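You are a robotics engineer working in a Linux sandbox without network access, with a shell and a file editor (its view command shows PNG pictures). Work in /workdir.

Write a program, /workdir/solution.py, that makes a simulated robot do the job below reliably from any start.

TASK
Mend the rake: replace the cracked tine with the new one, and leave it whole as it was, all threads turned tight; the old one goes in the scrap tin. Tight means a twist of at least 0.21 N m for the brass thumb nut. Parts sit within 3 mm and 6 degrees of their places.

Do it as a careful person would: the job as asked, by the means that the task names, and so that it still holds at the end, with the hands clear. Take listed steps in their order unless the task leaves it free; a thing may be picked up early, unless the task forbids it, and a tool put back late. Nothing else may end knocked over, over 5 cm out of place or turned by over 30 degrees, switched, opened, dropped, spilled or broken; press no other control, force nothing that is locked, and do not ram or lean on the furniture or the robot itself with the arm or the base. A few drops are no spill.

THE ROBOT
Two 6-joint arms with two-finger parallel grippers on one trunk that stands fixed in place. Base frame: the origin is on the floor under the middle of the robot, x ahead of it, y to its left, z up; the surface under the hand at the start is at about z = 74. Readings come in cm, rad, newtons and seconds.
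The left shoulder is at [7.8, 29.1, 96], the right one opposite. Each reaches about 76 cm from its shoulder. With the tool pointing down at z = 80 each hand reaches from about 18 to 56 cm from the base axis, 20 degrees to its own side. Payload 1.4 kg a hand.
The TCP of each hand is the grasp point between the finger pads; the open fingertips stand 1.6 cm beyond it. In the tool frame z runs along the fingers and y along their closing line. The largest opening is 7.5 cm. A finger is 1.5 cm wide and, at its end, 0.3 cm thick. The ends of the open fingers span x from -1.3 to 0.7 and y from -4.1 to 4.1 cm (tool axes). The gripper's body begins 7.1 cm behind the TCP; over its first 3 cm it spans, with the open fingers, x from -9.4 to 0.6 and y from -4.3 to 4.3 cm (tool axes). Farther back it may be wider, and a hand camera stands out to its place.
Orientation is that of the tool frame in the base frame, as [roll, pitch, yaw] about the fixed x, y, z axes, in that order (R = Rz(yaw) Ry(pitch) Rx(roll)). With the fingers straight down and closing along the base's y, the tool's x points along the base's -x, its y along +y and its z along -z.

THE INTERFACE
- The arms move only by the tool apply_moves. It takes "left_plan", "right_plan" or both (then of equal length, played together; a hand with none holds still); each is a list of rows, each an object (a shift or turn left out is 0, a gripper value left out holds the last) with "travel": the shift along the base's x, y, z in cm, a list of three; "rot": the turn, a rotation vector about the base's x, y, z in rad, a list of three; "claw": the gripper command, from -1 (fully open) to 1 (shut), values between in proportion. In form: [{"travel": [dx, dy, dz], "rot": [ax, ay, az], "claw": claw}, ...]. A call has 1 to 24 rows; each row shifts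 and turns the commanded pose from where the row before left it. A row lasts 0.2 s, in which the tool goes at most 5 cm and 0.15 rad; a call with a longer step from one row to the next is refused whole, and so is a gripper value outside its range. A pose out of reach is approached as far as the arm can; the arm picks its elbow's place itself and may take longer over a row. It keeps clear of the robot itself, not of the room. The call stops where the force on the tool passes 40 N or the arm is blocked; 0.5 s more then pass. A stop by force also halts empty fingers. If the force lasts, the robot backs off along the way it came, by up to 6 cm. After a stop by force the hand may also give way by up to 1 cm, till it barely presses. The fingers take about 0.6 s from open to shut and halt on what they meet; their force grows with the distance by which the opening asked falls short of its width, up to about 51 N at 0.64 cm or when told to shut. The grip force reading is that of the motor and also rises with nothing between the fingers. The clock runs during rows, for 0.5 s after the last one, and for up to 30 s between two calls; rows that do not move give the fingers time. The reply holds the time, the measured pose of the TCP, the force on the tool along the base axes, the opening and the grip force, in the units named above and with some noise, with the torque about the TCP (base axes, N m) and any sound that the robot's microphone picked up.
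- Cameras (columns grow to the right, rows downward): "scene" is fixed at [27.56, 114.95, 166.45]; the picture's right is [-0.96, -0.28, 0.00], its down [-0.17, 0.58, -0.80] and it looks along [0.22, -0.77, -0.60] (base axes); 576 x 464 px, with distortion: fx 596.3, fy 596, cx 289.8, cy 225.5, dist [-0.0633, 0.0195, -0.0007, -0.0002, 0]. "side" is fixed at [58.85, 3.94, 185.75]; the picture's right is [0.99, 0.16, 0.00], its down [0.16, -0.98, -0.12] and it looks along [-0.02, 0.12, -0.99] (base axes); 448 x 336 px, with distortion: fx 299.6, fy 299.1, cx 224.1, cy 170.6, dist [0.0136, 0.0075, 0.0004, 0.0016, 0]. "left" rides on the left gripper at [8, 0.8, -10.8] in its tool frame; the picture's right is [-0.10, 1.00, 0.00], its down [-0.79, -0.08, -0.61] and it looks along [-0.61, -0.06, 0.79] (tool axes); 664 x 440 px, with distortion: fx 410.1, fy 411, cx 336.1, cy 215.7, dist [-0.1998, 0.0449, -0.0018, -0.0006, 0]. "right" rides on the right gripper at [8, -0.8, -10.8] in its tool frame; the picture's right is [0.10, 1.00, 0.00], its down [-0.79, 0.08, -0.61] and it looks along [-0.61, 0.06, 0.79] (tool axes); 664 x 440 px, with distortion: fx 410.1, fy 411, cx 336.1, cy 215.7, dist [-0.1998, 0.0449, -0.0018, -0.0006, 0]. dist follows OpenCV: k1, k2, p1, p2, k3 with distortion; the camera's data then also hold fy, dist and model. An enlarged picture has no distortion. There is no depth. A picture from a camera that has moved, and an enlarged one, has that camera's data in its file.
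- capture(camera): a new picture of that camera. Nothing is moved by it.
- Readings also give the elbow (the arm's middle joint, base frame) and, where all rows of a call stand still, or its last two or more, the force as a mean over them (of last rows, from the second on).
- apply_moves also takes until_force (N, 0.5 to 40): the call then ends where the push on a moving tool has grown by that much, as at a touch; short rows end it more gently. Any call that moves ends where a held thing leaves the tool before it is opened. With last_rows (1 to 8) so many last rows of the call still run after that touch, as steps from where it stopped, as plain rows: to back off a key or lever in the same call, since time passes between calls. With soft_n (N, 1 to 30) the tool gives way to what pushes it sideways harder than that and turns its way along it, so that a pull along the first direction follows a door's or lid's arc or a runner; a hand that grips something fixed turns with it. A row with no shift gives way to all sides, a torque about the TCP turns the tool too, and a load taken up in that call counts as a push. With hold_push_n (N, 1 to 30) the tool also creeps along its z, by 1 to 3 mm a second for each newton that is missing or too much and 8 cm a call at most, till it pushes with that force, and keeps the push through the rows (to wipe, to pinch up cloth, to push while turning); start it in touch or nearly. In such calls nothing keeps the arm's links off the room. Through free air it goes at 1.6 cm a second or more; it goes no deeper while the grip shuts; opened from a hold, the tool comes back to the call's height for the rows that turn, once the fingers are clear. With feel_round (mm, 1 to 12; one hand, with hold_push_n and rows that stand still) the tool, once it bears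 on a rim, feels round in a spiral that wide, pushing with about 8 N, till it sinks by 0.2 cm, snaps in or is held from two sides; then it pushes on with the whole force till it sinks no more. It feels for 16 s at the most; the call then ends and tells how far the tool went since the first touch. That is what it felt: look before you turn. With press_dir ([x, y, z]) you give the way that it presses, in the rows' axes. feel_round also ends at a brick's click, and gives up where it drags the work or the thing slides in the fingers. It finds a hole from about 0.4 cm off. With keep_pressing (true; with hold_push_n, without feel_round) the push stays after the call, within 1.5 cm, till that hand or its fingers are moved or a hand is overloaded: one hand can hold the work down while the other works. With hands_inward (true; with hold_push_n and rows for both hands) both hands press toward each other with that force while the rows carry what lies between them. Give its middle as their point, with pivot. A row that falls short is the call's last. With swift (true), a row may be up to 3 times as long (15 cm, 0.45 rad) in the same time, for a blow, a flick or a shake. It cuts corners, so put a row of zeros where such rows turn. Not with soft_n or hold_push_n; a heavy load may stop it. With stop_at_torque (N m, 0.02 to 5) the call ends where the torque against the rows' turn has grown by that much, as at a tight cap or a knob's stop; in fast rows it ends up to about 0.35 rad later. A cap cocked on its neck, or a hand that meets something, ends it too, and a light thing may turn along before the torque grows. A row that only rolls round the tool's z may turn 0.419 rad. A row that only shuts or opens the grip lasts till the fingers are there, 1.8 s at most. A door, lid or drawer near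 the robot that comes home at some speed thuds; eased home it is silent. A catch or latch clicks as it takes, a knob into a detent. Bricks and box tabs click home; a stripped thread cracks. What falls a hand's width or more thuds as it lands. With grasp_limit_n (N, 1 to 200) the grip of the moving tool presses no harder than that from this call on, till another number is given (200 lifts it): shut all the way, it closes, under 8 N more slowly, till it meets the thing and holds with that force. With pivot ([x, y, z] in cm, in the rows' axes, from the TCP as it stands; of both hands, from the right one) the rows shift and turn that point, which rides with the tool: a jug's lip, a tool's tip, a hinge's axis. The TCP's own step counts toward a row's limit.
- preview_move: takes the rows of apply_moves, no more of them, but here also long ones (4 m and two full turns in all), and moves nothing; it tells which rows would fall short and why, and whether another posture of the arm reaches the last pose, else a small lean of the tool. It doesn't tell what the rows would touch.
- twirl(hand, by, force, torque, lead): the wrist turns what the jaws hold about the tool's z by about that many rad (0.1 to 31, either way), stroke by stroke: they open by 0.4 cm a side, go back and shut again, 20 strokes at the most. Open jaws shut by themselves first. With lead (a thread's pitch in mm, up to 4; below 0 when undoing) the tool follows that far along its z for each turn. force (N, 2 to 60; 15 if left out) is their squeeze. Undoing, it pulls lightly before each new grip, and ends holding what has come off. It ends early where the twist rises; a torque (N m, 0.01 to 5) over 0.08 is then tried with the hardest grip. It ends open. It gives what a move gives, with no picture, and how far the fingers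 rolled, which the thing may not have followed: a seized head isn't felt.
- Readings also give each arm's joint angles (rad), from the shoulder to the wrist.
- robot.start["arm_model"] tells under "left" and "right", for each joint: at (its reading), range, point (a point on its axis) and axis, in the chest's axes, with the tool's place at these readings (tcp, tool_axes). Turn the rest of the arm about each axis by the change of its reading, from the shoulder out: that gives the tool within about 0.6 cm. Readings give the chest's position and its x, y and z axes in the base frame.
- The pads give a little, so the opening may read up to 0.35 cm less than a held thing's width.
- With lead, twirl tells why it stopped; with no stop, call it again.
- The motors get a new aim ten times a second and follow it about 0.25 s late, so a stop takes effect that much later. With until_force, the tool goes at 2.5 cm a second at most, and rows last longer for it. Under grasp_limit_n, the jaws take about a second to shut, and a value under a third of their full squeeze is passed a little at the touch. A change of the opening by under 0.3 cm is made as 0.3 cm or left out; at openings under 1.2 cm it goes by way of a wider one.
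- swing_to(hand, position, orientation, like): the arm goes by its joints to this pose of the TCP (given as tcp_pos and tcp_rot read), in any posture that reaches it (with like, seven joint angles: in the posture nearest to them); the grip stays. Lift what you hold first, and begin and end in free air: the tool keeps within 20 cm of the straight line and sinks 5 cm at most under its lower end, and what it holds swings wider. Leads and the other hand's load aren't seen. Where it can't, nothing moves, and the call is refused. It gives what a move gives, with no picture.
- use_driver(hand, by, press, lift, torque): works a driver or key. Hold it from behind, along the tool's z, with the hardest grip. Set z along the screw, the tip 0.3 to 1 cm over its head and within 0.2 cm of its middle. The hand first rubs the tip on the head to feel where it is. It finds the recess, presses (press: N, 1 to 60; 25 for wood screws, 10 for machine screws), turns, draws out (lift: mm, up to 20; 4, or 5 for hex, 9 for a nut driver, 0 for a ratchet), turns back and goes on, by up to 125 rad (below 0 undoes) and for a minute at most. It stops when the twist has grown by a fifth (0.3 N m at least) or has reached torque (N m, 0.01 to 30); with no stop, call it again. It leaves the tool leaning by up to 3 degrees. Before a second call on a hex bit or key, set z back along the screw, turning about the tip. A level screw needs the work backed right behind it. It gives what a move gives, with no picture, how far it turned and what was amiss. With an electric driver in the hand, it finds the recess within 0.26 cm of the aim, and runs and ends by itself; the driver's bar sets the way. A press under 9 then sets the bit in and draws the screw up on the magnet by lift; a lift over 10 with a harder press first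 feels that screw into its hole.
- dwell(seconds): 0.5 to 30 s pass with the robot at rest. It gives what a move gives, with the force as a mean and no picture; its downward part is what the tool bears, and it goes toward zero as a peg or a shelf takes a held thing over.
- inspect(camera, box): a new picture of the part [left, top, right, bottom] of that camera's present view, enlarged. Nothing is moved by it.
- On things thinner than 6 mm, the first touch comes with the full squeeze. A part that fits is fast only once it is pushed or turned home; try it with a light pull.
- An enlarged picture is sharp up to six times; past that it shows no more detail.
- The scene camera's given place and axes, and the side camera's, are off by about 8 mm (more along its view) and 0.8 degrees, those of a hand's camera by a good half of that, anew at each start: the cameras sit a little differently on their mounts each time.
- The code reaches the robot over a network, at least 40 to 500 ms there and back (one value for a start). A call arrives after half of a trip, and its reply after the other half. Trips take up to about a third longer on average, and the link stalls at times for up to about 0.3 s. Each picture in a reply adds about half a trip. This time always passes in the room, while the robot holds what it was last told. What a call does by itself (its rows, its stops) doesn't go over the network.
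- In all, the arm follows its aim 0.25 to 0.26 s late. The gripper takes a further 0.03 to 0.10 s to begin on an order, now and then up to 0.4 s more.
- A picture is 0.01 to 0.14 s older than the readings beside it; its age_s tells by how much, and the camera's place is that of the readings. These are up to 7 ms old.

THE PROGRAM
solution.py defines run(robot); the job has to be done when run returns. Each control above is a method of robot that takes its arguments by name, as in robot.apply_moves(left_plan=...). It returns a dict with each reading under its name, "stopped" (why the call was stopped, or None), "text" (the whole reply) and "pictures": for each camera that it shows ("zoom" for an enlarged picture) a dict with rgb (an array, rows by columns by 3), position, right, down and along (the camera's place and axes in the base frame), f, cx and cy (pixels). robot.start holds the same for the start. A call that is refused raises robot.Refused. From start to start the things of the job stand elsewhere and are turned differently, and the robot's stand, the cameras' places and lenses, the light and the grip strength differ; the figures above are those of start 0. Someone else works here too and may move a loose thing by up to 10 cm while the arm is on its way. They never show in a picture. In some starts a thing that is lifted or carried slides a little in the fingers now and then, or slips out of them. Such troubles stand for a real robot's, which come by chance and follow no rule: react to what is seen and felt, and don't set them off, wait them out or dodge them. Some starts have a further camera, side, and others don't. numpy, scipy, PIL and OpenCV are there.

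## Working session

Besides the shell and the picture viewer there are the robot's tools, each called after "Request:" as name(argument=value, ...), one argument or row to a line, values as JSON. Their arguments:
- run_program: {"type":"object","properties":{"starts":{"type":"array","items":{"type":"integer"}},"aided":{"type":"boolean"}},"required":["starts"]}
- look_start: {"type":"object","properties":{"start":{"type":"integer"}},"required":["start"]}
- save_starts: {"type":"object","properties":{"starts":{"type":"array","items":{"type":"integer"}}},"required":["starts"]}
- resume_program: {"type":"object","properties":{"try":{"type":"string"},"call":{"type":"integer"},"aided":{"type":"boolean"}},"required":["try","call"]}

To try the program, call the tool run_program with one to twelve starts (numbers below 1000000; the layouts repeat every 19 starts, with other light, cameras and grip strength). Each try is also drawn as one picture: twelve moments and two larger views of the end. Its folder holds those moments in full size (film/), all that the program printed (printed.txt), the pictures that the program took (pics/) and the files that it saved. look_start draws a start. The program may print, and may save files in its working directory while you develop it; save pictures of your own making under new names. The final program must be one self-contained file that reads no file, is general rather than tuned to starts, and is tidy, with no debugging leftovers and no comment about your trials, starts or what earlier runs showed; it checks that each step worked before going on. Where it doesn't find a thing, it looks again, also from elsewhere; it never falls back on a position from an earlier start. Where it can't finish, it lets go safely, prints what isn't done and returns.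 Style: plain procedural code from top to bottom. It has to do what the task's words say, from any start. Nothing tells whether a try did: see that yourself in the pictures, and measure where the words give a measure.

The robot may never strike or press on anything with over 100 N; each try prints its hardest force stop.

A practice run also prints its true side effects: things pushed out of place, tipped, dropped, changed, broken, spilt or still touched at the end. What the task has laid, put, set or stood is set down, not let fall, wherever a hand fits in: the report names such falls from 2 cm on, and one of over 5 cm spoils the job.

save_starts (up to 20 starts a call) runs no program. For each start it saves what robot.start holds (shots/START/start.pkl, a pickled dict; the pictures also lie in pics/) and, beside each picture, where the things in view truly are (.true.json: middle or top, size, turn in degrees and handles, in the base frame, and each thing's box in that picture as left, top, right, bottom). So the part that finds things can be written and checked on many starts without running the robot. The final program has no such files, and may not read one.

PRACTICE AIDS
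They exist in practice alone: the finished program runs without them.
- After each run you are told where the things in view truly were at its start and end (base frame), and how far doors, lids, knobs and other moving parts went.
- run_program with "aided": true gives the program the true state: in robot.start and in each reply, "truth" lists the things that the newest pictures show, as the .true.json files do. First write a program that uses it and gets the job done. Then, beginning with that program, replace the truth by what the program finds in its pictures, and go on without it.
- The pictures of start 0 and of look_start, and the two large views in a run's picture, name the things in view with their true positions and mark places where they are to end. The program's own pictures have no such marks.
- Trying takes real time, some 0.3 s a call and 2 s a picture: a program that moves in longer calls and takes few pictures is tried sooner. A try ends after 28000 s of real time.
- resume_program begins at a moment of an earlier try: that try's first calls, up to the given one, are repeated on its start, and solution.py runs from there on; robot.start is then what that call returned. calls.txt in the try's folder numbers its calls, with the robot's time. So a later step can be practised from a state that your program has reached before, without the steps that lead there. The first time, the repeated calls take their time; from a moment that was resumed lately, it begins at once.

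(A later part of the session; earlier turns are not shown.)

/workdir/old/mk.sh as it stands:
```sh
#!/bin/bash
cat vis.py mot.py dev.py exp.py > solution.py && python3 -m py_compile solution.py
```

```bash
cd /workdir && cat src/e_job.py
```

```text
# ---------------------------------------------------------------- taking and placing

# Where to try next when a part catches on a rim: along the camera's line of sight, and across it.
ASIDES = [(0, 0), (-0.15, 0), (0.15, 0), (0, 0), (0, 0.15), (0, -0.15), (-0.3, 0), (0.3, 0), (-0.2, 0.2), (-0.2, -0.2),
          (0.2, 0.2), (0.2, -0.2)]


def reach_for(hand, thing, way, back):
    """Brings the open fingers round the thing. way is the tool's pose in its axes, back where the tool comes from."""
    play(hand, [claw(thing["open"])])
    travel(hand, frame(back) @ thing["T"] @ way)
    locate(hand, 0.4)
    look_again(hand, thing)
    goal = thing["T"] @ way
    home_in(hand, frame(back) @ goal, within=0.15, tries=5)
    shift(hand, -back, 0.7)
    home_in(hand, goal)
    show(hand, 'reached', thing['name'], miss(hand, goal, np.zeros(3)), off_truth(thing))  #DBG


def check_grip(hand, thing):
    if abs(opening(hand) - thing["width"]) > 0.4:
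        thing["place"] = "lost"
        play(hand, [claw(thing["open"])])
        raise Trouble("the fingers missed the %s" % thing["name"])


def lift(hand, height):
    """Raises the tool straight up, in steps that make good what the load pulls it aside."""
    goal = raised(tool(hand), height)
    for _ in range(int(height) + 8):
        x = difference(tool(hand), goal)
        if x[2] < 0.25:
            return
        steer(hand, np.r_[0.8 * x[:2], min(1.0, x[2] + 0.15), 0.5 * x[3:]])
        show(hand, '  lift', x[:3], np.degrees(x[3:]), off_truth(held(hand)))  #DBG
    raise Trouble("the %s does not come up" % held(hand)["name"])


def take(thing, ways, hands, height, goals=(), along_fingers=False):
    """Picks the thing up by that height, in the cheapest of the ways that also lets it be brought to the goals."""
    backs = [-4.5 * (thing["T"] @ way)[:3, 2] if along_fingers else 3 * UP for cost, way in ways]
    options = [[T @ way for T in (thing["T"], frame(back) @ thing["T"], raised(thing["T"], height), *goals)]
               for (cost, way), back in zip(ways, backs)]
    hand, n = choose(hands, [cost for cost, way in ways], options, thing["open"], thing, 0.45)
    dbg('take', thing['name'], hand, angles(options[n][0]))  #DBG
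    reach_for(hand, thing, ways[n][1], backs[n])
    play(hand, [claw(thing["shut"])], grasp_limit_n=200)
    check_grip(hand, thing)
    thing.update(place=hand, grip=inv(tool(hand)) @ thing["T"])
    thing["grip"][1, 3] -= carry(thing["grip"], thing["middle"])[1]
    lift(hand, height)


def let_go(hand, place, back):
    thing = held(hand)
    relax(hand)
    thing.update(place=place, T=tool(hand) @ thing["grip"])
    show(hand, 'letting go', off_truth(thing))  #DBG
    play(hand, [claw(thing["open"])])
    shift(hand, back)
    look_again(hand, thing)
    show(hand, 'let go', off_truth(thing))  #DBG


def best_heading(hand, T, like, room, *asides):
    """The pose T for the hand's round load, turned about the upright so that the tool stands most like that."""
    thing = held(hand)
    turned = [T @ spin(angle) for angle in range(0, 360, 10)]
    options = [[frame(aside) @ A @ inv(thing["grip"]) for aside in (np.zeros(3), *asides)] for A in turned]
    costs = [2 * np.linalg.norm(turn_of(poses[0] @ inv(like))) for poses in options]
    return turned[choose([hand], costs, options, thing["open"], thing, room)[1]]


def put_down(hand, T):
    thing = held(hand)
    if thing["round"]:
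        T = best_heading(hand, T, tool(hand), 0.8, 3 * UP)
    travel(hand, raised(T, 3) @ inv(thing["grip"]))
    look_at_load(hand)
    lower(hand, T @ inv(thing["grip"]), carry(thing["grip"], thing["middle"]))
    let_go(hand, "loose", 3.5 * UP)


def in_front(by):
    return -by * S["rake"][:3, 0]


def hover(hand, T, angle):
    """Looks at the rake and at the load, and brings the load to the pose T; tells whether both were made out."""
    thing = held(hand)
    seen = locate(hand, 0.4) is not None, look_at_load(hand)
    show(hand, 'hover', seen, off_truth(thing))  #DBG
    home_in(hand, T @ inv(thing["grip"]), thing["grip"][:3, 3], angle=angle)
    return all(seen)


def line_up(hand, T, front, angle=0.02):
    """Brings the load to the pose T over the rake, by way of a place in front of it."""
    before = frame(in_front(front)) @ T
    travel(hand, before @ inv(held(hand)["grip"]))
    if not hover(hand, before, angle):
        raise Trouble("the hand's camera does not make out the rake and the %s" % held(hand)["name"])
    shift(hand, -in_front(front))
    hover(hand, T, angle)


def sink_in(hand, T, enough, angle=0.02):
    """Lowers the load to within that much of its pose T; where it catches, lifts it and tries a little aside."""
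    thing = held(hand)
    for n, aside in enumerate(ASIDES):
        across = tool(hand)[:3, 1]
        aim = frame(aside[0] * np.cross(across, UP) + aside[1] * across) @ T
        if n:
            lift(hand, 0.9)
            hover(hand, raised(aim, left + 0.6), angle)
        left = lower(hand, aim @ inv(thing["grip"]), thing["grip"][:3, 3], fine=True)
        show(hand, 'sunk', aside, left, miss(hand, T @ inv(thing['grip']), thing['grip'][:3, 3]), off_truth(thing))  #DBG
        if left < enough:
            return
    raise Trouble("the %s does not go into its place" % thing["name"])


def off_seat(thing):
    """How far the thing's middle is from its place on the rake: sideways and upward."""
    way = carry(thing["T"], thing["middle"]) - carry(thing["seat"], thing["middle"])
    return np.linalg.norm(way[:2]), way[2]


# ---------------------------------------------------------------- the nuts

# Twist (N m) to aim for, and the least that will do: the 0.21 asked for plus the wrist's friction in the reading.
TWIST, LEAST_TWIST = 0.46, 0.36


def nut_way(yaw, lean):
    return grasp_pose((0, 0, 1.2), yaw, lean, (-0.2, 0, 1.1))


def sweep(hand, nut, way):
    """The longest run of headings through which the hand, holding it that way, can turn the nut on its stud."""
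    yaws = np.arange(-140, 141, 7)
    poses = np.array([nut["seat"] @ spin(yaw) @ way for yaw in yaws])
    margins, points = np.minimum(solve(hand, poses)[1], solve(hand, raised(poses, 3))[1]), obstacles(nut)
    good = {yaw: margin > 0.1 and clearance(hand_model(nut["open"]), [raised(T, 0.3)], points, BENCH) > 0.3
            for yaw, T, margin in zip(yaws, poses, margins)}
    run = max((list(run) for fine, run in groupby(yaws, good.get) if fine), key=len, default=[])
    spare = max(0, len(run) - 17) // 2
    return run[spare:len(run) - spare]


def plan_strokes(nut):
    """The hand, its lean and its headings for turning the nut."""
    plans = [(hand, lean, sweep(hand, nut, nut_way(0, lean))) for hand in HANDS for lean in (20, 25, 30)]
    hand, lean, yaws = max(plans, key=lambda plan: len(plan[2]) - plan[1] / 4)
    dbg('strokes', hand, lean, yaws[0], yaws[-1])  #DBG
    if len(yaws) < 6:
        raise Trouble("no hand can turn the %s" % nut["name"])
    return hand, lean, yaws


def stroke(hand, nut, way, to):
    """Rows that swing the hand round the nut's axis to that heading."""
    turn = inv(nut["T"]) @ offset(S["aim"][hand], S["error"][hand]) @ inv(way)
    now = np.degrees(np.arctan2(turn[1, 0], turn[0, 0]))
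    yaws = np.linspace(now, to, int(abs(to - now) / 7.5) + 2)
    return rows_along(as_read(hand, [nut["T"] @ spin(yaw) @ way for yaw in yaws]))


def grip_nut(hand, nut, way, yaw):
    home_in(hand, nut["T"] @ spin(yaw) @ way, within=0.15, angle=0.05, tries=4)
    play(hand, [claw(nut["shut"])], grasp_limit_n=200)
    check_grip(hand, nut)


def comes_up(hand):
    """Pulls lightly on what the fingers hold and tells whether it is free."""
    before, pull = reading(hand)[2, 3], (2.4 - lead(hand)[2]) * UP
    play(hand, rows_along([np.eye(4), frame(pull)], 0.7) + STILL)
    rise = reading(hand)[2, 3] - before
    dbg('     pull', rise)  #DBG
    if rise < 0.55:
        shift(hand, -pull)
    return rise >= 0.55


def gauge_nut(hand, nut):
    """Measures how high the nut stands on its stud."""
    locate(hand)
    T = measure(hand, nut, [nut["T"]], [0.06, 0.06, 0.4, 0.02, 0.02, 0.02], 0.5)
    if T is None:
        nut["place"] = "lost"
        raise Trouble("the %s is not on its stud" % nut["name"])
    nut["T"] = raised(nut["seat"], max(0, T[2, 3] - nut["seat"][2, 3]))
    dbg('   gauge', T[:3, 3] - nut['seat'][:3, 3], off_truth(nut))  #DBG


def unscrew(nut):
    hand, lean, yaws = plan_strokes(nut)
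    way = nut_way(0, lean)
    nut["T"] = raised(nut["seat"], off_seat(nut)[1])
    reach_for(hand, nut, nut_way(yaws[0], lean), 3 * UP)
    for n in range(60):
        if n % 4 == 0:
            gauge_nut(hand, nut)
        grip_nut(hand, nut, way, yaws[0])
        grip = inv(tool(hand)) @ nut["T"]
        play(hand, stroke(hand, nut, way, yaws[-1]))
        show(hand, ' stroke %d' % n, off_truth(nut))  #DBG
        if off_seat(nut)[1] > THREAD - 0.3 and comes_up(hand):
            nut.update(place=hand, grip=grip)
            lift(hand, BENCH + STUD_TOP + 1.0 - (tool(hand) @ grip)[2, 3])
            return
        play(hand, [claw(nut["open"])] + stroke(hand, nut, way, yaws[0]) + STILL)
    raise Trouble("the %s does not come off" % nut["name"])


def take_nut_off(nut):
    if nut["place"] == "rake":
        hand = plan_strokes(nut)[0]
        nut["spot"] = free_spot(hand, nut, nut["seat"][:3, 3] + in_front(9) - NUT_SEAT * UP)
        unscrew(nut)
    if nut["place"] in HANDS:
        put_down(nut["place"], nut["spot"])


def start_thread(hand, nut):
    """Sets the held nut on its stud and turns it till a pull shows that the thread has taken."""
    way = inv(nut["grip"])
    way = spin(np.degrees(np.arctan2(way[0, 1], way[1, 1]))) @ way
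    nut["grip"], yaws = inv(way), sweep(hand, nut, way)[::-1]
    T = raised(nut["seat"], THREAD)
    line_up(hand, raised(T, 1.3) @ spin(yaws[0]), 3)
    sink_in(hand, T @ spin(yaws[0]), 0.25)
    nut.update(place="rake", T=T)
    play(hand, stroke(hand, nut, inv(nut["grip"]), yaws[-1]) + STILL)
    if comes_up(hand):
        nut["place"] = hand
        raise Trouble("the thread of the %s has not taken" % nut["name"])
    relax(hand)
    play(hand, [claw(nut["open"])])
    shift(hand, 3 * UP)


def pull_tight(hand, nut, way, yaws):
    """Turns the gripped nut on in small steps till it is tight; gives the greatest twist that was read."""
    twist = 0.0
    for yaw in np.arange(yaws[0], max(yaws[-1], yaws[0] - 45), -4)[1:]:
        twist = max(twist, play(hand, stroke(hand, nut, way, yaw) + 2 * STILL)[hand + "_torque"][2])
        show(hand, '  tighten', yaw, twist)  #DBG
        if twist > TWIST:
            break
    return twist


def screw_down(nut):
    hand, lean, yaws = plan_strokes(nut)
    way, yaws, snug, twists = nut_way(0, lean), yaws[::-1], False, []
    nut["T"] = raised(nut["seat"], off_seat(nut)[1])
    reach_for(hand, nut, nut_way(yaws[0], lean), 3 * UP)
    for n in range(60):
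        if n % 3 == 0 or snug:
            gauge_nut(hand, nut)
        if twists and off_seat(nut)[1] < 0.2 and max(twists) > (TWIST if len(twists) < 4 else LEAST_TWIST):
            dbg('tight', twists, off_truth(nut))  #DBG
            shift(hand, 3 * UP)
            return
        grip_nut(hand, nut, way, yaws[0])
        if snug and off_seat(nut)[1] < 0.2:
            twists.append(pull_tight(hand, nut, way, yaws))
        else:
            snug = play(hand, stroke(hand, nut, way, yaws[-1]), stop_at_torque=0.2)["stopped"]
        show(hand, ' stroke %d' % n, off_truth(nut))  #DBG
        play(hand, [claw(nut["open"])] + stroke(hand, nut, way, yaws[0]) + STILL)
    raise Trouble("the %s does not get tight" % nut["name"])


def put_nut_on(nut):
    if nut["place"] == "loose":
        hand, lean, yaws = plan_strokes(nut)
        take(nut, [(abs(yaw) / 90, nut_way(yaw, lean)) for yaw in range(-180, 180, 10)], [hand], 2.5)
    if nut["place"] in HANDS:
        start_thread(nut["place"], nut)
    keep()  #DBG
    screw_down(nut)


# ---------------------------------------------------------------- the keeper bar

def take_bar(bar, goal, height):
    ways = [(abs(lean - 25) / 10, grasp_pose(bar["middle"], yaw, lean, (0, 0, 1.4)))
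            for yaw in (-90, 90) for lean in range(10, 50, 5)]
    take(bar, ways, HANDS, height, [goal, raised(goal, 3), raised(bar["seat"], 7.5)])


def take_bar_off(bar):
    if bar["place"] == "rake":
        bar["spot"] = free_spot("left", bar, carry(S["rake"], (-14, 10, 0)))
        take_bar(bar, bar["spot"], 7.3 - off_seat(bar)[1])
    if bar["place"] in HANDS:
        put_down(bar["place"], bar["spot"])


def put_bar_on(bar):
    if bar["place"] == "loose":
        take_bar(bar, bar["seat"], 3)
    hand = bar["place"]
    line_up(hand, raised(bar["seat"], 7.2), 5, 0.008)
    sink_in(hand, bar["seat"], 0.5, 0.008)
    let_go(hand, "rake", 7 * UP)
    if off_seat(bar)[1] > 0.3:
        raise Trouble("the keeper bar is not down on its seat")
    bar["T"] = bar["seat"]


# ---------------------------------------------------------------- the tines

def take_tine(tine):
    ways = [(abs(lean - 45) / 10, grasp_pose((0, 0, 4.8), yaw, lean, (-0.3, 0, 0.6)))
            for yaw in range(0, 360, 10) for lean in (30, 37, 45, 52, 60)]
    take(tine, ways, HANDS[::-1], 2.3, along_fingers=True)


def lay_in_tin(hand, tin):
    """Lays the held tine on the floor of the tin, as flat as the hand can reach it."""
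    tine, poses, costs = held(hand), [], []
    for heading in (-20, 0, 20, 160, 180, 200):
        for tilt in (88, 78, 68, 58, 45, 30):
            for angle in range(0, 360, 20):
                R = spin(heading) @ tip(tilt) @ spin(angle)
                points = carry(R, corners(tine["model"]))
                poses.append(frame(np.r_[-carry(R, (0, 0, 4))[:2], 0.4 - points[:, 2].min()]) @ R)
                costs.append((90 - tilt) / 10)
    options = [[raised(tin["T"] @ T, height) @ inv(tine["grip"]) for height in (0, 5)] for T in poses]
    n = choose([hand], costs, options, tine["open"], tine, 1.0)[1]
    dbg('lay', costs[n], angles(options[n][0]))  #DBG
    travel(hand, options[n][1])
    look_again(hand, tin)
    look_at_load(hand)
    goal = tin["T"] @ poses[n] @ inv(tine["grip"])
    home_in(hand, raised(goal, 4.5), within=0.25, angle=0.05, tries=4)
    lower(hand, goal, carry(tine["grip"], tine["middle"]))
    relax(hand)
    tine.update(place="loose", T=tool(hand) @ tine["grip"])
    show(hand, 'laying', off_truth(tine))  #DBG
    play(hand, [claw(tine["open"])] + STILL)
    shift(hand, 6 * UP)


def scrap(tine, tin):
    if tine["place"] not in HANDS:
        take_tine(tine)
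    lay_in_tin(tine["place"], tin)
    find(tine)
    if (np.abs(carry(inv(tin["T"]) @ tine["T"], tine["middle"])) > (7, 4, 3)).any():
        raise Trouble("the cracked tine is not in the tin")


def set_tine(tine):
    if tine["place"] == "loose":
        take_tine(tine)
    hand = tine["place"]
    T = best_heading(hand, tine["seat"], S["rake"] @ tip(135), 0.3, 2 * UP, 2 * UP + in_front(4.5))
    line_up(hand, raised(T, 1.9), 4.5)
    sink_in(hand, T, 0.5)
    let_go(hand, "rake", -4.5 * tool(hand)[:3, 2])
    tine["T"] = tine["seat"]


# ---------------------------------------------------------------- the job

def survey():
    S["rake"], S["things"] = None, []
    find_rake()
    S["bar"] = add_thing("keeper bar", BAR, 0, BAR_SEAT)
    S["nuts"] = [add_thing(name, NUT, y, NUT_SEAT) for name, y in zip(("right nut", "left nut"), STUDS)]
    tines = [add_thing("tine", TINE, y, TINE_SEAT) for y in HOLES]
    cracked = np.flatnonzero(~orange_tines(HANDS[::-1]))
    if len(cracked) != 1:
        raise Trouble("it is not clear which tine is cracked")
    S["cracked tine"] = tines[cracked[0]]
    S["cracked tine"].update(CRACKED_TINE, name="cracked tine")
    S["new tine"] = add_thing("new tine", TINE, HOLES[cracked[0]], TINE_SEAT, "lost")
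    S["tin"] = add_thing("scrap tin", TIN, place="lost")
    find(S["new tine"])
    find(S["tin"])
    dbg('surveyed', [(t['name'], off_truth(t)) for t in S['things'][-2:]])  #DBG


def back_off():
    hand = S["busy"]
    if not held(hand) and S["now"][hand + "_finger_force"] > 10:
        play(hand, [claw(opening(hand) + 1.0)])
    shift(hand, 3 * UP)


def attempt(step):
    for n in range(6):
        try:
            if n:
                back_off()
            for thing in S["things"]:
                if thing["place"] == "lost":
                    find(thing)
            step()
            return True
        except Trouble as trouble:
            S["trouble"] = trouble
            dbg('TROUBLE', trouble); on_trouble()  #DBG
    return False


def begin(robot):
    start = robot.start
    S.update(robot=robot, now=start, rake=None, things=[], busy="right", aim={}, error={}, arm={}, mount={},
             camera={}, lens={})
    S["fixed cameras"] = [camera for camera in start["pictures"] if camera not in HANDS]
    for hand in HANDS:
        pic = start["pictures"][hand]
        S["aim"][hand], S["error"][hand], S["arm"][hand] = reading(hand), np.zeros(6), arm_of(start, hand)
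        S["mount"][hand] = S["camera"][hand] = inv(reading(hand)) @ camera_pose(pic)
        S["lens"][hand] = make_view(pic, np.eye(4))


def run(robot):
    steps = [("find the rake, the new tine and the tin", survey),
             ("take the right nut off", lambda: take_nut_off(S["nuts"][0])),
             ("take the left nut off", lambda: take_nut_off(S["nuts"][1])),
             ("take the keeper bar off", lambda: take_bar_off(S["bar"])),
             ("put the cracked tine in the tin", lambda: scrap(S["cracked tine"], S["tin"])),
             ("set the new tine in", lambda: set_tine(S["new tine"])),
             ("put the keeper bar back", lambda: put_bar_on(S["bar"])),
             ("screw the left nut tight", lambda: put_nut_on(S["nuts"][1])),
             ("screw the right nut tight", lambda: put_nut_on(S["nuts"][0]))]
    begin(robot)
    for n, (what, step) in enumerate(steps):
        if skip_step(n, what): continue  #DBG
        if not attempt(step):
            print("Not done (%s): %s." % (S["trouble"], "; ".join(what for what, step in steps[n:])))
            break
    for hand in HANDS:
        park(hand)
```

```bash
cd /workdir && cat src/z_dev.py mk.sh sm.sh lg.sh ed.py; ls; ls runs | tail -20
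```

```text
# ---- development aids
import pickle, os, sys, time
np.set_printoptions(precision=2, suppress=True, linewidth=250)
LOG = open('log.txt', 'w')
def fmt(a):
    if isinstance(a, (float, np.floating)): return '%.2f' % a
    if isinstance(a, (list, tuple)): return '(' + ' '.join(fmt(x) for x in a) + ')'
    if isinstance(a, np.ndarray): return '[' + ' '.join('%.2f' % x for x in a.ravel()) + ']'
    return str(a)
def dbg(*a):
    print(' '.join(fmt(x) for x in a), file=LOG); LOG.flush()
CNT = [0]
def overlay(tag, view, found=None):
    CNT[0] += 1
    img = view['rgb'][..., ::-1].copy()
    if found is not None and 'rim' in found:
        u = project(view, carry(found['T'], found['rim']['at']))
        for p, m in zip(u, found['met']):
            cv2.circle(img, (int(p[0]*16), int(p[1]*16)), 12, (255,255,0) if m else (255,0,255), -1, cv2.LINE_AA, 4)
    cv2.imwrite('n%03d_%s.jpg' % (CNT[0], tag.replace(' ','_')), img)
    if found is not None:
        dbg('      [%d %s] share %.2f n %d x' % (CNT[0], tag, found['share'], found['count']), found['x'][:3], np.degrees(found['x'][3:]))
_fit = fit
SHOTS = []
def fit(view, solids, T0, *a, **k):
    found = _fit(view, solids, T0, *a, **k)
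    f = sys._getframe(1)
    while f.f_code.co_name in ('measure', '<listcomp>'): f = f.f_back
    overlay(f.f_code.co_name, view, found)
    if DEV.get('shots'):
        pickle.dump(dict(tag=f.f_code.co_name, solids=solids, T0=T0, args=a, T=found['T'], truth=S.get('truth'), view={k: view[k] for k in ('T','f','c','dist','rgb')}), open('s%03d.pkl' % CNT[0], 'wb'))
    return found
def save_map(rough, worst):
    CNT[0] += 1
    cv2.imwrite('n%03d_map.jpg' % CNT[0], np.vstack([cv2.applyColorMap(np.clip(m[::-1, ::-1]*600,0,255).astype(np.uint8), cv2.COLORMAP_JET) for m in (rough, worst)]))
def angles(T):
    return T[:3, 3], 'yaw', np.degrees(np.arctan2(-T[0, 1], T[1, 1])), 'lean', np.degrees(np.arccos(-T[2, 2]))
TRUE = {'right nut': ('brass thumb nut', .85), 'left nut': ('brass thumb nut', .85), 'new tine': ('tine', 4), 'tine': ('tine', 4), 'cracked tine': ('cracked tine', 4), 'keeper bar': ('keeper bar', .4), 'scrap tin': ('scrap tin', 1.5)}
def off_truth(thing):
    if not thing or not S.get('truth'): return ''
    name, z = TRUE[thing['name']]
    T = tool(thing['place']) @ thing['grip'] if thing['place'] in HANDS else thing['T']
    c = carry(T, (0, 0, z))
    ts = [t for t in S['truth'] if t['name'] == name]
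    if not ts: return 'unseen'
    t = min(ts, key=lambda t: np.linalg.norm(np.array(t['centre']) - c))
    if S.get('true rake') is not None and S['rake'] is not None:
        c = carry(S['true rake'] @ inv(S['rake']), c)
    return '{true %s yaw %s tilt %s err %s tilt %.0f age %d}' % (t['centre'], t['yaw'], t['tilt'], fmt(c - t['centre']), np.degrees(np.arccos(min(1, T[2, 2]))), S['calls'] - S['truth at'])
_call = call
def call(name, **k):
    r = _call(name, **k)
    S['calls'] = S.get('calls', 0) + 1
    if r.get('truth') and r.get('pictures'): S['truth'], S['truth at'] = r['truth'], S['calls']
    extra = [l for l in r['text'].split('\n') if 'left_tcp_pos' in r and not l.startswith(('left_','right_','chest','time_s','left joints','right joints', 'stops so far'))]
    if extra or r['stopped']: dbg('   call', S['calls'], name, r['stopped'], [e for e in extra if e != r['stopped']])
    return r
def show(hand, tag='', *more):
    r = S['now']
    if DEV.get('peek') and S.get('truth') and not tag.startswith('  '):
        pass
    dbg(tag, 'c%d t%.0f' % (S.get('calls',0), r['time_s']), tool(hand)[:3,3], 'lead', lead(hand)[:3], 'F', r[hand+'_contact_force'], 'Tz', r[hand+'_torque'][2], 'w', opening(hand), '%.0fN' % r[hand+'_finger_force'], *more)
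def keep():
    dbg('KEEP at call', S.get('calls', 0), 'cpu %.0f' % time.process_time())
    pickle.dump({k: v for k, v in S.items() if k not in ('robot', 'trouble')}, open('state%d.pkl' % S.get('calls', 0), 'wb'))
def on_trouble():
    keep()
_begin = begin
def begin(robot):
    if DEV.get('resume'):
        S.update(pickle.load(open('/workdir/runs/%s/state%d.pkl' % DEV['resume'], 'rb')))
        S['robot'] = robot
        for t in S['things']:
            kind = {'right nut': NUT, 'left nut': NUT, 'new tine': TINE, 'tine': TINE, 'cracked tine': CRACKED_TINE, 'keeper bar': BAR, 'scrap tin': TIN}[t['name']]
            t.update(kind)
            if t['place'] == 'rake' and kind is not NUT: t['T'] = t['seat']
        return
    _begin(robot)
    S['calls'] = 0
    if robot.start.get('truth'):
        S['truth'], S['truth at'] = robot.start['truth'], 0
        S['true rake'] = frame((49.5, [t for t in S['truth'] if t['name'] == 'keeper bar'][0]['centre'][1], 74))
def skip_step(n, what):
    if n < S.get('step', 0) or n >= DEV.get('until', 99):
        if n == DEV.get('until', 99): S['step'] = n; keep()
        return True
    S['step'] = n
    dbg('=====', what); keep()
    return False
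def peek(hand, tag, thing=None):
    thing = thing or held(hand)
    v = picture(hand, carry(tool(hand), [(-2,-2,-1),(2,2,3)]), 0.5); overlay(tag, v)
    show(hand, tag, off_truth(thing))
#!/bin/bash
# ./mk.sh final | ./mk.sh "dict(resume=('015_start0',123), until=4, shots=1)" [extra.py]
cd /workdir
if [ "$1" = final ]; then
  cat src/0_head.py src/[a-e]_*.py | grep -v '#DBG' > solution.py
else
  { cat src/0_head.py src/[a-e]_*.py src/z_dev.py $2; echo "DEV = ${1:-dict()}"; } > solution.py
fi
python3 -m py_compile solution.py && wc -l solution.py
#!/bin/bash
# ./sm.sh RUN : events only
for d in /workdir/runs/$1*; do echo "#### $d"; grep "TROUBLE\|=====\|   call\|^tight\|^sunk\|^rake\|^lay \|^take\|^strokes" $d/log.txt | grep -v "torque grew" | sed 's/ lead.*[0-9]N//; s/{true.*//; s/; the commanded.*//' | uniq | cut -c1-${W:-150}; done
#!/bin/bash
# ./lg.sh RUN [grep -v pattern] : compact log
sed 's/ yaw [-0-9.]* tilt/ tilt/; s/ age 0}/}/' /workdir/runs/$1*/log.txt | grep -v "${2:-    lower\|   home\|  lift\|stroke \|pull}" | cut -c1-${W:-200}
def sub(p, a, b, new):
    p='/workdir/src/'+p; s=open(p).read(); i=s.index(a); j=s.index(b,i) if b else len(s)
    open(p,'w').write(s[:i]+new+s[j:])
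def rep(p,a,b):
    p='/workdir/src/'+p; s=open(p).read(); assert a in s, a
    open(p,'w').write(s.replace(a,b))
__pycache__
bundle.py
dbg.py
dev.py
ed.py
exp.py
geo1.py
geo2.py
geo3.py
handP.pkl
kerr.pkl
kfit.py
kin.py
lg.sh
lib.py
lib0.py
mk.sh
mont.py
mot.py
old
pics
runs
shots
sm.sh
solution.py
src
start0
t1.py
t2.py
t3.py
t4.py
t5.py
t6.py
t7.py
t8.py
t9.py
v
vis.py
007_start0
008_start0
009_start0
010_start0
011_start0
012_start0
013_start0
014_start0
016_start1
017_start1
018_start1
019_start1
020_start1
021_start1
022_start1
023_start1
024_start0
024_start2
024_start3
024_start4
```

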